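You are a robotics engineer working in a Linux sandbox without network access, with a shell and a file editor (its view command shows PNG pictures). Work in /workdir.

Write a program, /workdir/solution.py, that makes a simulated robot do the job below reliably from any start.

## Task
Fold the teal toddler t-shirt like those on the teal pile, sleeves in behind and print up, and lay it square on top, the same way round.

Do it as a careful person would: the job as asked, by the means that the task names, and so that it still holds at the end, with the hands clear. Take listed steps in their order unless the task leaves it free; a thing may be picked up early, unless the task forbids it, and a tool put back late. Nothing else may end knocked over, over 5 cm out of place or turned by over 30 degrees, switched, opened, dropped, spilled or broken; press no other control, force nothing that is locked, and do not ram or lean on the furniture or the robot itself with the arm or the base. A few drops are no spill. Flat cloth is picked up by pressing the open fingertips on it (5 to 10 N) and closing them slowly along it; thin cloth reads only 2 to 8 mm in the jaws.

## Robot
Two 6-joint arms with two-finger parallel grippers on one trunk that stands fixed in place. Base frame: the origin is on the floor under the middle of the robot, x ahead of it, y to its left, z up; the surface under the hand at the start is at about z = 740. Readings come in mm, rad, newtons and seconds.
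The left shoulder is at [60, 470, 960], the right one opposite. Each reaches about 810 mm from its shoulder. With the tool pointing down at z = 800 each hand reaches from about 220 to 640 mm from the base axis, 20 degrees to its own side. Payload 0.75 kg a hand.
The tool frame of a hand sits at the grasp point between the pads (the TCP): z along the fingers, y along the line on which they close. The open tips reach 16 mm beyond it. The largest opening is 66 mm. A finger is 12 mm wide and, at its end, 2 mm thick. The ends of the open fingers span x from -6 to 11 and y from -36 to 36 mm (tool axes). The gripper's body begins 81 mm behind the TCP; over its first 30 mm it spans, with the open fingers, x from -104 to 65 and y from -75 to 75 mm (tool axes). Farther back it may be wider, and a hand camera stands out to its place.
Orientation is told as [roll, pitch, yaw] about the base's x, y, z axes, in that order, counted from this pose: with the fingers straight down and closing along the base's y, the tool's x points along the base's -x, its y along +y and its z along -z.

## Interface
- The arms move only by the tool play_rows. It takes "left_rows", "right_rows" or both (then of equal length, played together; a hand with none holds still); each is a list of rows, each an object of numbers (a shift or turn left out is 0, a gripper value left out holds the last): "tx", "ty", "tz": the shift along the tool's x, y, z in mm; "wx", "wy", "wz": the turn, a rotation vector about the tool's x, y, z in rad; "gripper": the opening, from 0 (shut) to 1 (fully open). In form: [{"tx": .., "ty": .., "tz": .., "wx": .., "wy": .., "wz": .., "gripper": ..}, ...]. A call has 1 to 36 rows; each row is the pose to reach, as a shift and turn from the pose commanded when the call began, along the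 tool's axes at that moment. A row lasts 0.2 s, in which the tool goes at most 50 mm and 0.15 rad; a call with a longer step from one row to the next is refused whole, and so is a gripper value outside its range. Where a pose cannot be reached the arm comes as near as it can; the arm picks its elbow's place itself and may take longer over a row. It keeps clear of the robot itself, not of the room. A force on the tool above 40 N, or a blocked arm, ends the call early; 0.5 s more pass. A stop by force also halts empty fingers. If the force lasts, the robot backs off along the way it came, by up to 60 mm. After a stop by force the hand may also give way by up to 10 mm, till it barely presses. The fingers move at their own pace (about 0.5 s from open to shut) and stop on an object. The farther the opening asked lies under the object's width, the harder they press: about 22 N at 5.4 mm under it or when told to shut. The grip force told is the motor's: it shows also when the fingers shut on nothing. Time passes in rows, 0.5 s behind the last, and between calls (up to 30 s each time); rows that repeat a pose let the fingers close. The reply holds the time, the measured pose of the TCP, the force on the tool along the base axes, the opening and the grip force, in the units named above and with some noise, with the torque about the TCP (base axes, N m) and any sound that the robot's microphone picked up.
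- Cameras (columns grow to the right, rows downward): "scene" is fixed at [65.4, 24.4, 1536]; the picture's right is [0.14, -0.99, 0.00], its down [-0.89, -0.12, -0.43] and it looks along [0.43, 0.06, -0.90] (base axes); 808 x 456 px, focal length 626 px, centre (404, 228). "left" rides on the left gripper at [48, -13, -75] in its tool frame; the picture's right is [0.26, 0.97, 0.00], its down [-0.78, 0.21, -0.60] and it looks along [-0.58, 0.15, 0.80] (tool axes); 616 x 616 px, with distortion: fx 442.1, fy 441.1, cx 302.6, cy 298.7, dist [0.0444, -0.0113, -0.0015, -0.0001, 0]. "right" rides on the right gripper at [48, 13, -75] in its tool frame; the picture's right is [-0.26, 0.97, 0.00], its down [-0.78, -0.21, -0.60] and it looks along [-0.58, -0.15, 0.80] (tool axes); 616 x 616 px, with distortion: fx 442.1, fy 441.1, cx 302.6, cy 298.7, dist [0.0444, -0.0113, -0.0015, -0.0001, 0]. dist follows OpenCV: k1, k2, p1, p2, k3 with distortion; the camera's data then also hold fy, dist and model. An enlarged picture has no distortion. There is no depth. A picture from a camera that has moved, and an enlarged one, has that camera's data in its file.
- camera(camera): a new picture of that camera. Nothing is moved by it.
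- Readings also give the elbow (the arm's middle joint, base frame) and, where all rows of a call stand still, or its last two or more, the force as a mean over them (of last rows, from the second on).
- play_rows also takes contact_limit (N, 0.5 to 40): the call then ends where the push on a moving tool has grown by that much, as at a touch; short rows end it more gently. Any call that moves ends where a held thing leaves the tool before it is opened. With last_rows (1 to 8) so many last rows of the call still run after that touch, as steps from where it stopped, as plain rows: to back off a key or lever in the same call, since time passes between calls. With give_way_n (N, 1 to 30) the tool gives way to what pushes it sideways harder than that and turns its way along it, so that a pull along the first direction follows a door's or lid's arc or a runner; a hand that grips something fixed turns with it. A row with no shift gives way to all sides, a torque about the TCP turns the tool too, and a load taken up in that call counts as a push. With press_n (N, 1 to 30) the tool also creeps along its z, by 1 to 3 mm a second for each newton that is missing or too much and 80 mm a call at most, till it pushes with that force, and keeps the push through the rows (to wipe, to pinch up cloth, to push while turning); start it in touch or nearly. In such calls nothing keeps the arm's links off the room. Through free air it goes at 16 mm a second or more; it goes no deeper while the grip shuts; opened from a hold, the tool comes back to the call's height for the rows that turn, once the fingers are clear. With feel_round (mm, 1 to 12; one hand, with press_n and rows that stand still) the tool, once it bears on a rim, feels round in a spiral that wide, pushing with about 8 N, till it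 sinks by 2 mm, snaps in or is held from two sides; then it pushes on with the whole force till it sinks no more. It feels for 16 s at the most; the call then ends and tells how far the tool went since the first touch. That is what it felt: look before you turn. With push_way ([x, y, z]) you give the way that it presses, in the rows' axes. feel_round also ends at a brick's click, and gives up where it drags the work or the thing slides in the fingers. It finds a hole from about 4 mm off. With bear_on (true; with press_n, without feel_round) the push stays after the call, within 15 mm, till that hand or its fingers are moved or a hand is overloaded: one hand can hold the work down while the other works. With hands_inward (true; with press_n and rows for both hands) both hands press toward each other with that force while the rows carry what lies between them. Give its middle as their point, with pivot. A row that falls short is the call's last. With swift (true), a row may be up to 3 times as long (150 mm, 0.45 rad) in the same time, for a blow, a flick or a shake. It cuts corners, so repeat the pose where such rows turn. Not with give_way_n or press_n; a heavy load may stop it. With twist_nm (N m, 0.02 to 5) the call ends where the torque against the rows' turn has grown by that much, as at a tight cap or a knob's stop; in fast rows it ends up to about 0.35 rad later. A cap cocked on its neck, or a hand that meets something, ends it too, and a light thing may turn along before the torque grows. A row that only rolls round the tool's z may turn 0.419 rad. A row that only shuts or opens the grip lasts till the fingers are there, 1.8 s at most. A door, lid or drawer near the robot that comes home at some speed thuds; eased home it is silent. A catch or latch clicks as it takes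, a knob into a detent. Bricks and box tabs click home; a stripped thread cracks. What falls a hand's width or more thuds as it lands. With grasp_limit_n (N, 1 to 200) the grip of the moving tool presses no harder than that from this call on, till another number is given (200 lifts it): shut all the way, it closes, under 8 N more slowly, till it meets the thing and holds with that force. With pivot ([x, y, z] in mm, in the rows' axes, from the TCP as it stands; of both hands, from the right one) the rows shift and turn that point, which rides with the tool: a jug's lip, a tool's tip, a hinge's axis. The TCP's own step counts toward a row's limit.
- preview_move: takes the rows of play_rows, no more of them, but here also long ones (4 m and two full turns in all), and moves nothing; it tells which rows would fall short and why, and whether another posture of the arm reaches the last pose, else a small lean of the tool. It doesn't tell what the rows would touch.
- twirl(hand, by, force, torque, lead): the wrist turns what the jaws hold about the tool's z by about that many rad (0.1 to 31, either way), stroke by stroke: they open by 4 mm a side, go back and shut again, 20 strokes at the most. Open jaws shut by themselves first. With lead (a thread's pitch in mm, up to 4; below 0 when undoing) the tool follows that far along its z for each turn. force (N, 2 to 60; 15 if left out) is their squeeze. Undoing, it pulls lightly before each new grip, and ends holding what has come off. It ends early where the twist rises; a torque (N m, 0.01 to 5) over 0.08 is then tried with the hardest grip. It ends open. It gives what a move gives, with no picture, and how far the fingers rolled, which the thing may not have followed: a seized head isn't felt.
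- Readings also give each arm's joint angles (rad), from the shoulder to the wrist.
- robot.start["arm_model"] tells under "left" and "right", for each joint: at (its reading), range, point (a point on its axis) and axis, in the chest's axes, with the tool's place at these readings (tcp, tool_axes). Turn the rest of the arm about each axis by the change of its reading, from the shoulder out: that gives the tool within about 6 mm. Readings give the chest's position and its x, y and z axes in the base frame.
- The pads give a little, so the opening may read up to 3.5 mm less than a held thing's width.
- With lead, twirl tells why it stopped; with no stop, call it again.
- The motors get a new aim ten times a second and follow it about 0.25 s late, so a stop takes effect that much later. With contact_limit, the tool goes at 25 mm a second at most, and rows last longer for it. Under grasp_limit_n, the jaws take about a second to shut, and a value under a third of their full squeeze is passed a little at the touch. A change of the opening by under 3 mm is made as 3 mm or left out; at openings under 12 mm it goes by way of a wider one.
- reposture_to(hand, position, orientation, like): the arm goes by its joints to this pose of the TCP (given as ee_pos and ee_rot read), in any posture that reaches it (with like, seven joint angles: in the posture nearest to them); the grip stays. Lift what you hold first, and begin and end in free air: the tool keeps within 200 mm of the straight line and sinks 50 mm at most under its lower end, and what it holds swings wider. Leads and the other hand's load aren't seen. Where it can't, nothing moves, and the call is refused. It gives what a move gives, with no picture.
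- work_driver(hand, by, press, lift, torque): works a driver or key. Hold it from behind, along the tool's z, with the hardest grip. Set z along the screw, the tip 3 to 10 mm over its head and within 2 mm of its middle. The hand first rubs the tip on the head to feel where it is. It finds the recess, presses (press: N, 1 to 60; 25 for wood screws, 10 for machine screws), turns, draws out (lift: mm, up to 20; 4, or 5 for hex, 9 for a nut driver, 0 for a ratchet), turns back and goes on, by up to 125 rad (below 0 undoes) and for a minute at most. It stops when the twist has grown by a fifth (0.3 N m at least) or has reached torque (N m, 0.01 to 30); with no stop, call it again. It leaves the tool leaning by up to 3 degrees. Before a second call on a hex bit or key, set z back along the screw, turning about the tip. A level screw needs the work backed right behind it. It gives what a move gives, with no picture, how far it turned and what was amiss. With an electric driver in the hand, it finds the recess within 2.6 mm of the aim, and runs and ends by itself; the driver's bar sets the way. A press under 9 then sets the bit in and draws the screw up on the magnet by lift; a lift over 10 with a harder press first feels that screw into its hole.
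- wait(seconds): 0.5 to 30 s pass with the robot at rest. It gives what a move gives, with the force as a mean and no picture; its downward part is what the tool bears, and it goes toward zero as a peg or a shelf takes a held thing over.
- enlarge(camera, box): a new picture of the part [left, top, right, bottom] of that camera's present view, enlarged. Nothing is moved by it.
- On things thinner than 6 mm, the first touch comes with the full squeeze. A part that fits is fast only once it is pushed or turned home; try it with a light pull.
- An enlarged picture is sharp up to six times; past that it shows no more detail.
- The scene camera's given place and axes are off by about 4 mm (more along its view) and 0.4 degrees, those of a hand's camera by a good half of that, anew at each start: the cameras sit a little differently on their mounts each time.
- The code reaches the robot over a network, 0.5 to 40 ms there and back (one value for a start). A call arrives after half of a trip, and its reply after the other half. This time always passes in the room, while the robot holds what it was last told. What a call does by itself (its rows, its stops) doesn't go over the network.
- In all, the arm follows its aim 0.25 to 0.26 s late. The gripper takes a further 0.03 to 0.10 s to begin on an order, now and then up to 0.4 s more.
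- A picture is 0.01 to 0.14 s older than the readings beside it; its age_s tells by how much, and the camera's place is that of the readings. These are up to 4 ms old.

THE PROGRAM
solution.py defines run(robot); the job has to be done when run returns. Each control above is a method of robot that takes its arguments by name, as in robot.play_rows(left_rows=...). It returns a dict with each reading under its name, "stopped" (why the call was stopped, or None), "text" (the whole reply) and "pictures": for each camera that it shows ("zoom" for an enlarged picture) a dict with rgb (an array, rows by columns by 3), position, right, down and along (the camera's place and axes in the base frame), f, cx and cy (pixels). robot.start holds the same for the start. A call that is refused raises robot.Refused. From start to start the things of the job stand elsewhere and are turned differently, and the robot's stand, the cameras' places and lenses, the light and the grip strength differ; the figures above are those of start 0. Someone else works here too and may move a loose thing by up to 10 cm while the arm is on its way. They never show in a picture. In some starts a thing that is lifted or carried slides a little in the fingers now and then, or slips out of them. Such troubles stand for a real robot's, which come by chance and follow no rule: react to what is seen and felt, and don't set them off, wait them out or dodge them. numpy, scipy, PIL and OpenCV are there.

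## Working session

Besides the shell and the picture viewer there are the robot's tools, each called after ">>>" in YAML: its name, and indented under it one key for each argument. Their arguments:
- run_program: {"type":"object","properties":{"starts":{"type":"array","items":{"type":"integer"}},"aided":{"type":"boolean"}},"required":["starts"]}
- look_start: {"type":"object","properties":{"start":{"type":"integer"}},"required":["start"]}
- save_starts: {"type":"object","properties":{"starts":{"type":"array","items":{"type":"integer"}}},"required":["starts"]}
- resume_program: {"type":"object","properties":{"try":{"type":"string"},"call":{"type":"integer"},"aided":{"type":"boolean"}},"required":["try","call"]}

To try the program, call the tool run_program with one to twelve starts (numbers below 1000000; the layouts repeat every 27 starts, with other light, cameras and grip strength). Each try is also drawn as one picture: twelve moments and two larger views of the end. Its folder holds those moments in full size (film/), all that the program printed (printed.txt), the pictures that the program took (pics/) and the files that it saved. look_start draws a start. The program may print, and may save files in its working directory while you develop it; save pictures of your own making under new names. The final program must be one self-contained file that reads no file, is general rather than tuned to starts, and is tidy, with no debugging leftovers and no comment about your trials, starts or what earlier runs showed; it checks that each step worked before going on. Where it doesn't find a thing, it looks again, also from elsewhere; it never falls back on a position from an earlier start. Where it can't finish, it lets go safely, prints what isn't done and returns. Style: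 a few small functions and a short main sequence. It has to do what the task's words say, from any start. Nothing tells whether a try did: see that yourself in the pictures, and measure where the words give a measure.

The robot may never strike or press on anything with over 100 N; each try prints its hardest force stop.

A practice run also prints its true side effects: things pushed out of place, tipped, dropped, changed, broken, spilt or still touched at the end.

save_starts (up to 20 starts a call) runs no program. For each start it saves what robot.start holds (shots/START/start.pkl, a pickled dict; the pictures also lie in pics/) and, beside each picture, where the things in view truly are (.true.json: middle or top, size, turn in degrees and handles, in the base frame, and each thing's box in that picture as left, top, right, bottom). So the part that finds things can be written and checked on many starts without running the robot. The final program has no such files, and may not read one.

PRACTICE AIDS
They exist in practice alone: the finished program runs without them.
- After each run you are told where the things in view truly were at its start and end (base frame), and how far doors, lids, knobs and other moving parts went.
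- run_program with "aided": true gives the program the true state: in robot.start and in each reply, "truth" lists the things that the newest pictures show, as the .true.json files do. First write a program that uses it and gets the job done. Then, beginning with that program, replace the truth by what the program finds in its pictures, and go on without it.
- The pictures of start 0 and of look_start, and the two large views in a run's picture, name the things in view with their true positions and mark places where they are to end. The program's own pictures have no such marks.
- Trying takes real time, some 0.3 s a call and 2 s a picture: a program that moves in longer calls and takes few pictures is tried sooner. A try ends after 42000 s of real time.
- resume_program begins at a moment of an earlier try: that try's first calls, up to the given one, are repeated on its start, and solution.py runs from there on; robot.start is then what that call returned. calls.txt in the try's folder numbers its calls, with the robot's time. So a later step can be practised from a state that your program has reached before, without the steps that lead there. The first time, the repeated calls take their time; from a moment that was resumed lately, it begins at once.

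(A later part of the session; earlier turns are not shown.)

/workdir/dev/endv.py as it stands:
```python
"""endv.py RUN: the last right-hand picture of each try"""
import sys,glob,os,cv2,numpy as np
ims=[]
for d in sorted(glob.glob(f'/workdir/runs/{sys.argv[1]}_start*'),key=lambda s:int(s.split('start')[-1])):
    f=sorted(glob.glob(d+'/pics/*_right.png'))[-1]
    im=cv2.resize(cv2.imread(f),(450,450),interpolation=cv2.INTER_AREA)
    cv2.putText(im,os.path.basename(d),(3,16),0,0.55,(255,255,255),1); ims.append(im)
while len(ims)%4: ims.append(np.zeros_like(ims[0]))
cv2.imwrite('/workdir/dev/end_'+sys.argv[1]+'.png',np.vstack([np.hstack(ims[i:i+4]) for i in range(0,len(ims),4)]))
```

```bash
cd /workdir; cat runs/049_*/printed.txt; python3 dev/wid.py 049; python3 dev/prn.py 049; python3 dev/meas.py 049; python3 dev/endv.py 049
python3 - <<'E'
import numpy as np
T={1180:((437,-443),(510,-463),(510,-502),(528,-469),(447,-433,-103),(437,-449,-104)),
1182:((317,-340),(407,-342),(383,-387),(406,-376),(321,-336,-107),(334,-344,-104)),
1183:((313,-366),(407,-358),(388,-419),(405,-376),(326,-369,-101),(334,-359,-100)),
1184:((483,-431),(560,-388),(575,-427),(570,-397),(486,-425,-68),(462,-442,-67)),
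1185:((358,-391),(435,-404),(427,-448),(448,-433),(364,-396,-111),(365,-409,-111)),
1187:((482,-436),(564,-400),(563,-461),(580,-424),(492,-429,-82),(469,-438,-81)),
1189:((320,-408),(407,-386),(400,-442),(417,-418),(315,-407,-98),(320,-409,-94)),
1193:((451,-412),(547,-378),(553,-436),(540,-402),(454,-410,-83),(454,-430,-81)),
1201:((319,-411),(395,-366),(402,-428),(417,-389),(326,-413,-79),(333,-415,-75)),
1203:((341,-374),(424,-359),(407,-425),(448,-383),(349,-377,-99),(339,-398,-101)),
1204:((354,-281),(427,-226),(444,-291),(446,-253),(364,-280,-74),(357,-259,-67)),
1205:((374,-478),(447,-433),(458,-466),(466,-452),(375,-465,-68),(356,-478,-64))}
A=[]
for s,(m,h1,h2,n,p,q) in T.items():
    a=np.radians(p[2]+90); R=np.array([[np.cos(a),np.sin(a)],[-np.sin(a),np.cos(a)]])
    L=lambda x:R@(np.array(x[:2],float)-p[:2])
    r=np.r_[L(m),L(n),(L(h1)+L(h2))/2,np.linalg.norm(L(q)),p[2]-q[2]]; A.append(r); print(s,np.round(r))
print('      middle   neck    hem    pile moved, turned'); print(np.round(np.mean(A,0),1)); print(np.round(np.std(A,0),1))
E
```

```text
049 1180 strip [164. 166. 166. 166. 161. 149.] stack L [90. 87. 88.] R [-101.  -98.  -92.] box 191.0
049 1182 strip [165. 165. 168. 168. 165. 158.] stack L [93. 93. 87.] R [-97. -91. -86.] box 190.0
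049 1183 strip [168. 168. 167. 168. 173. 164.] stack L [102. 105.  96.] R [-91. -90. -84.] box 197.0
049 1184 strip [168. 168. 165. 165. 163. 159.] stack L [96. 93. 92.] R [-100.  -96.  -92.] box 196.0
049 1185 strip [155. 161. 163. 167. 167. 159.] stack L [97. 97. 92.] R [-91. -88. -82.] box 188.0
049 1187 strip [166. 161. 162. 166. 169. 157.] stack L [91. 92. 89.] R [-98. -91. -85.] box 189.0
049 1189 strip [ nan  nan 163. 165. 168. 161.] stack L [98. 94. 86.] R [-88. -86. -85.] box 186.0
049 1193 strip [159. 162. 163. 166. 169. 163.] stack L [98. 99. 91.] R [-88. -87. -82.] box 187.0
049 1201 strip [164. 165. 166. 168. 169. 164.] stack L [98. 95. 93.] R [-86. -85. -84.] box 184.0
049 1203 strip [159. 162. 163. 166. 167. 167.] stack L [ 98. 101.  92.] R [-88. -86. -81.] box 189.0
049 1204 strip [173. 172. 174. 175. 174. 167.] stack L [96. 96. 96.] R [-93. -93. -88.] box 189.0
049 1205 strip [156. 162. 163. 166. 166. 159.] stack L [92. 95. 86.] R [-101.  -99.  -89.] box 196.0
strip [163. 165. 165. 167. 168. 161.] [5. 4. 3. 3. 4. 5.]
stack [[ 96.  96.  91.]
 [-93. -91. -86.]] [[4. 5. 3.]
 [5. 5. 4.]]
049_start1180 [ -2.   1. -92.  91.] [ -1.  -2. -93.  94.] [ 1. -4. -1.  3.]
049_start1182 [ -1.   2. -95. 140.] [  5.  -1. -97. 102.] [  6.  -3.  -2. -38.]
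049_start1183 [ -2.   3. -96.  89.] [ -2.   9. -99.  91.] [ 0.  6. -3.  2.]
049_start1184 [ -1.   2. -92.  93.] [  1.   2. -92. 101.] [2. 0. 0. 8.]
049_start1185 [ -1.   3. -93.  92.] [  2.   0. -94. 100.] [ 3. -2. -1.  8.]
049_start1187 [ -1.   2. -93.  87.] [   4.    3. -100.   92.] [ 5.  1. -7.  5.]
049_start1189 [ -4.   3. -91.  98.] [  9.  -1. -85. 112.] [13. -5.  6. 14.]
049_start1193 [ -1.   1. -96. 140.] [   1.    1. -101.   95.] [  2.   0.  -5. -45.]
049_start1201 [ -2.   1. -96. 140.] [  7.   6. -99.  98.] [  9.   5.  -3. -42.]
049_start1203 [ -1.   2. -93.  91.] [ 10.   3. -95.  99.] [11.  1. -2.  8.]
049_start1204 [ -2.   0. -96. 140.] [   0.    7. -100.   95.] [  2.   7.  -4. -45.]
049_start1205 [ -2.   2. -98.  89.] [   0.   -3. -103.   96.] [ 2. -6. -5.  7.]
pile: top v fold tips | stack | difference
[ -1.7   1.9 -94.2 107.5   3.    2.  -96.5  97.9   4.7   0.   -2.3  -9.6]
[ 0.8  0.8  2.1 23.1  3.8  3.6  4.8  5.4  4.1  3.9  3.1 23.5]
1180 [ -7. -12.  87. -17.  73. -34.  19.   1.]
1182 [ -3.  -5.  93. -13.  79.  -6.  15.  -3.]
1183 [-13.   0.  79.   8.  74.  -5.  13.  -1.]
1184 [ -5.  -4.  88.  -6.  82. -14.  29.  -1.]
1185 [-7.  3. 92. -4. 73. -4. 13.  0.]
1187 [-11.  -6.  88.  -7.  71. -11.  25.  -1.]
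1189 [  5.  -0. 103.   3.  89.   5.   5.  -4.]
1193 [-3. -2. 86. -3. 96. -9. 20. -2.]
1201 [-6.  3. 94.  6. 74.  2.  7. -4.]
1203 [-8.  2. 99. 10. 68. -4. 23.  2.]
1204 [-10.   2.  86.   3.  75.   1.  22.  -7.]
1205 [ -6. -12.  89. -22.  78. -15.  23.  -4.]
      middle   neck    hem    pile moved, turned
[-6.3 -2.6 90.3 -3.5 77.5 -7.9 17.9 -2. ]
[4.5 5.  6.  9.7 7.6 9.9 7.  2.4]
```

View /workdir/m.png

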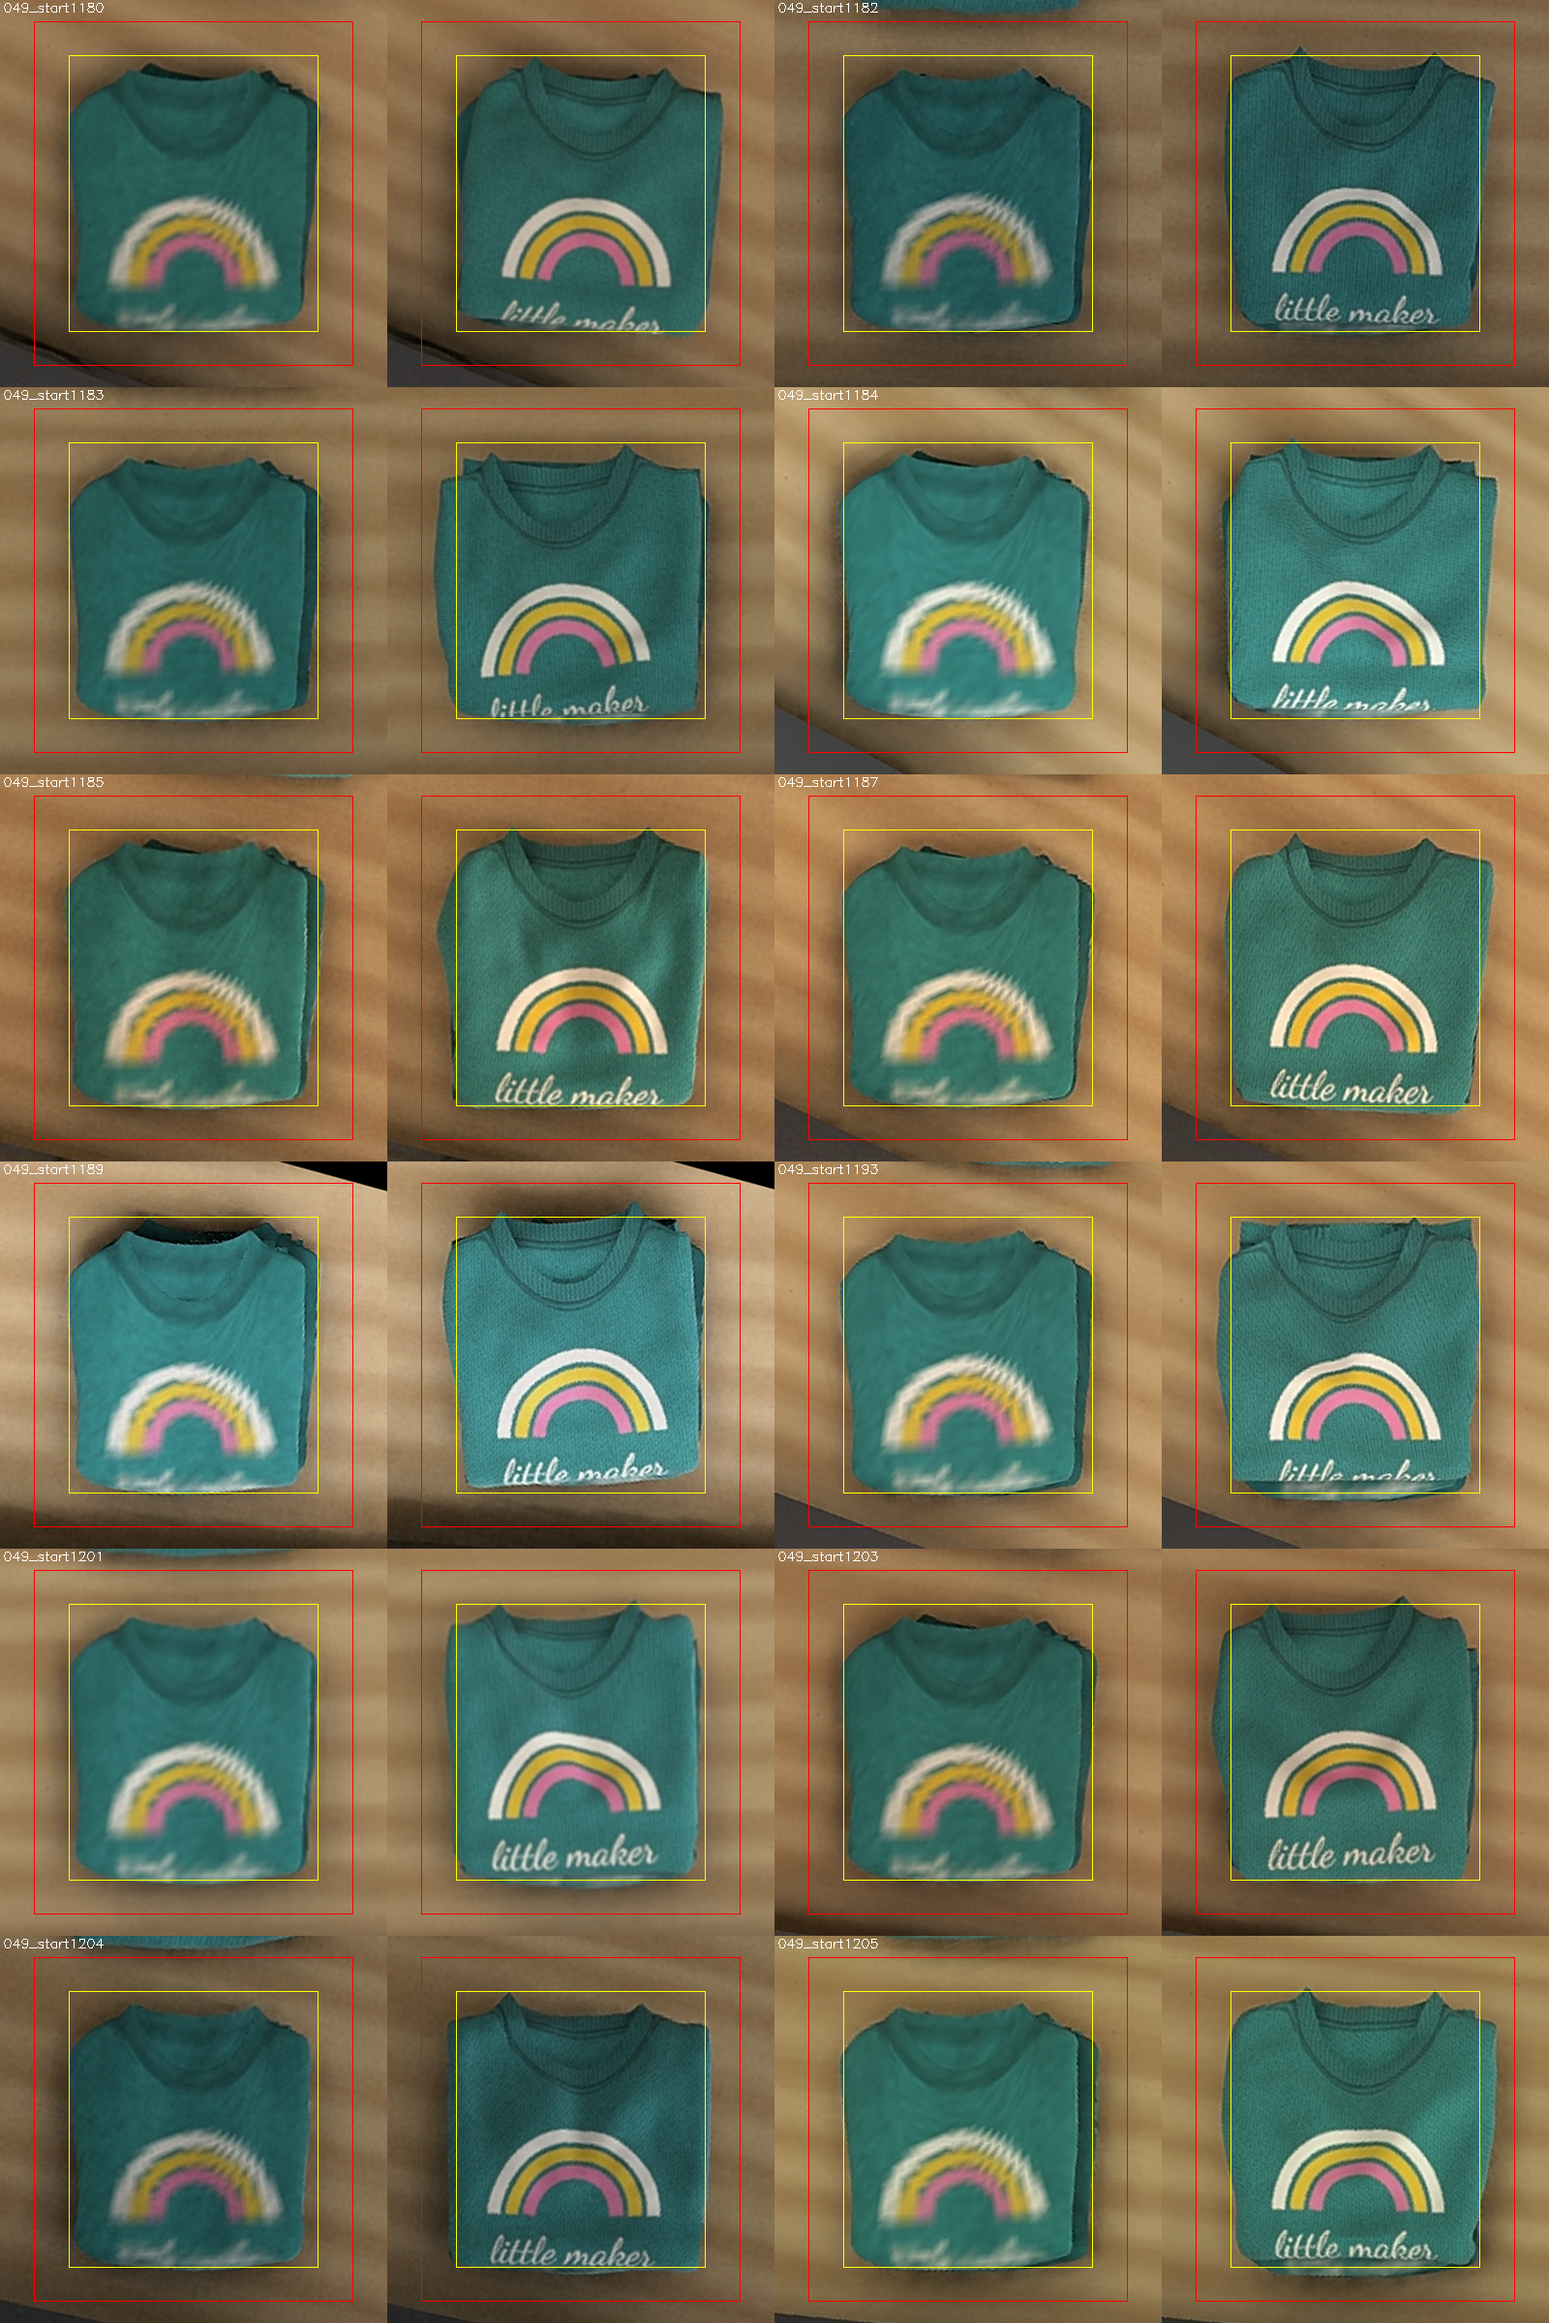

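View /workdir/dev/end_049.png

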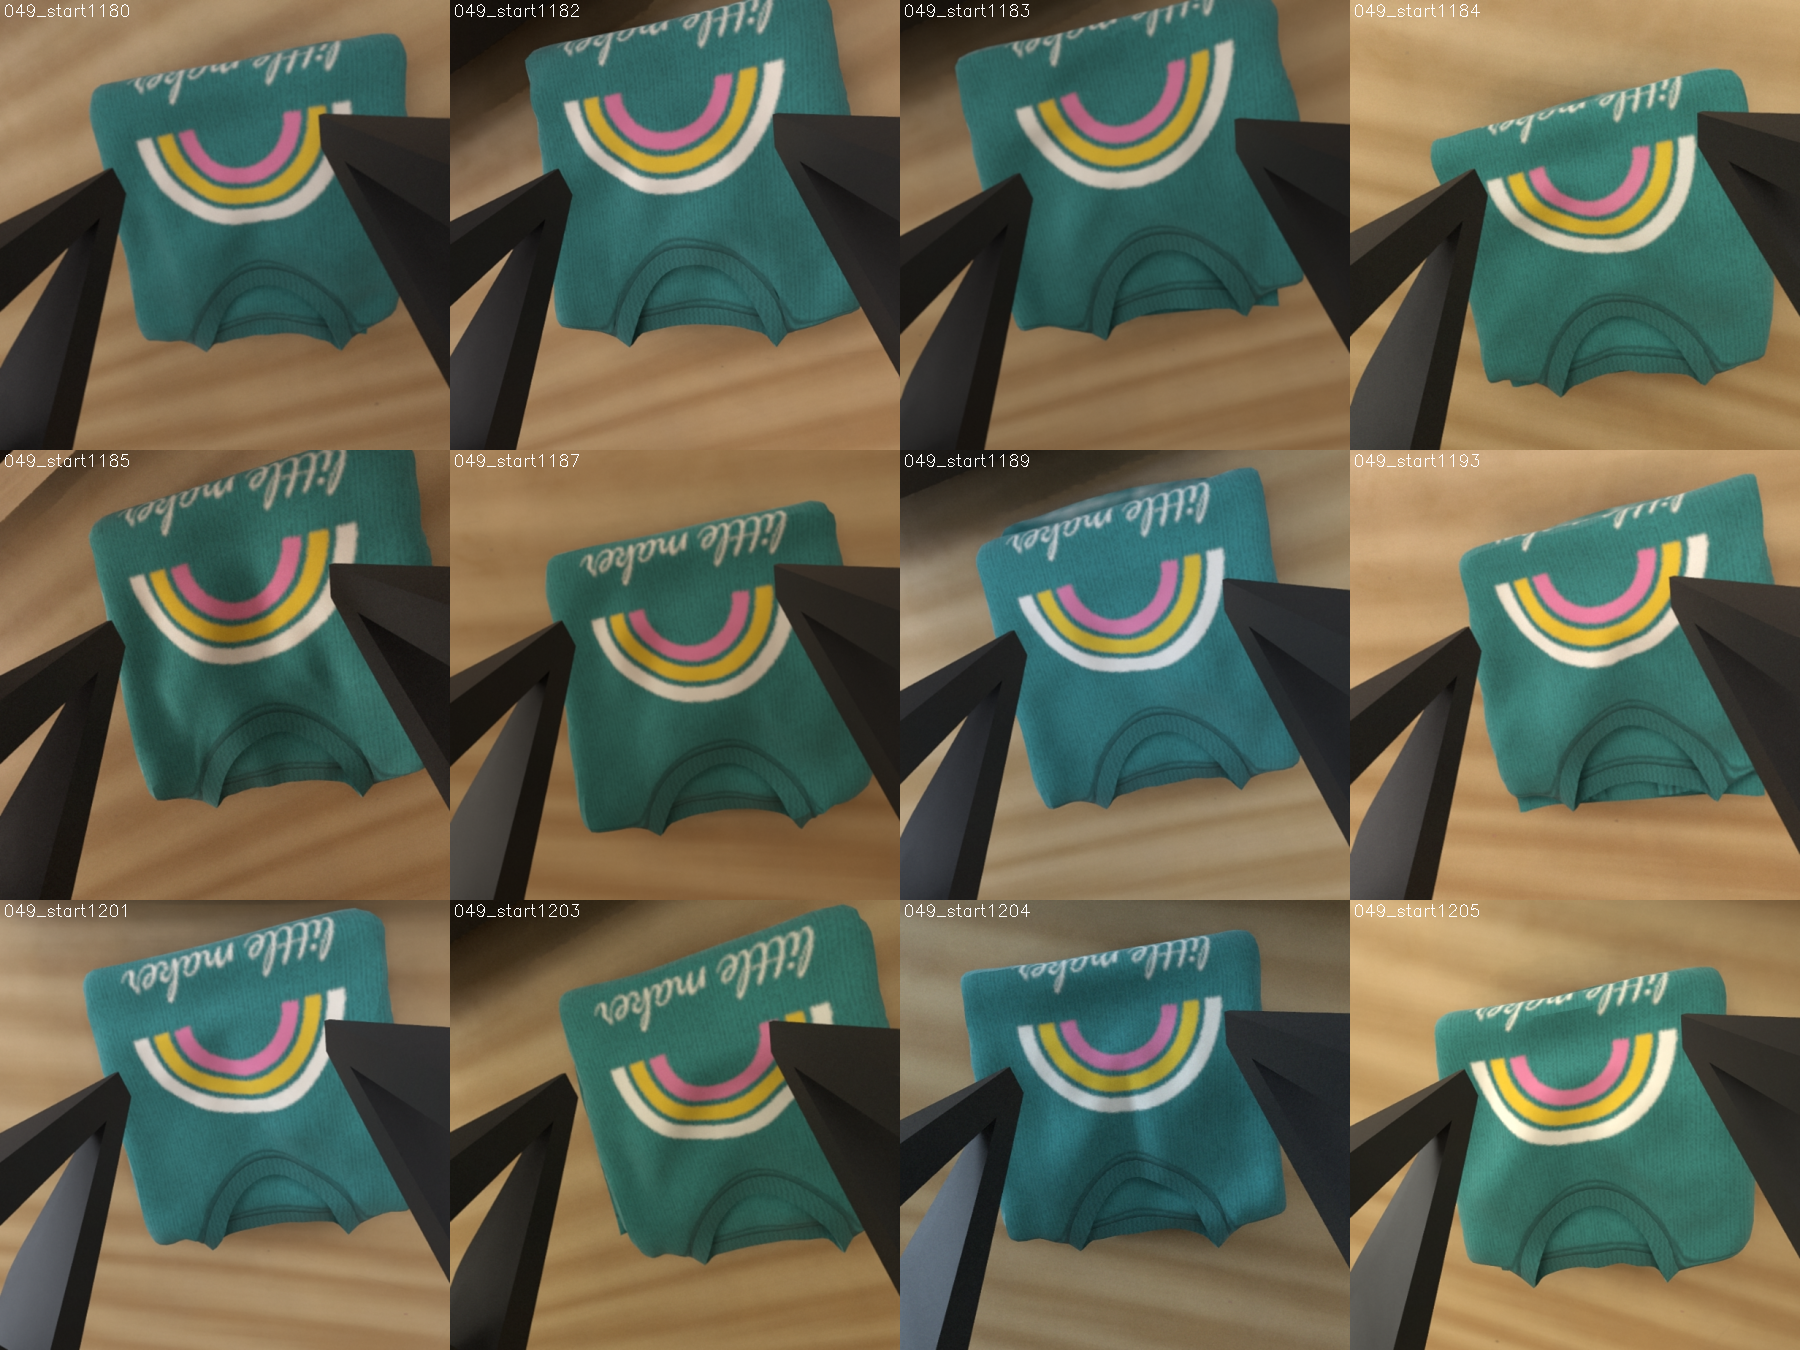

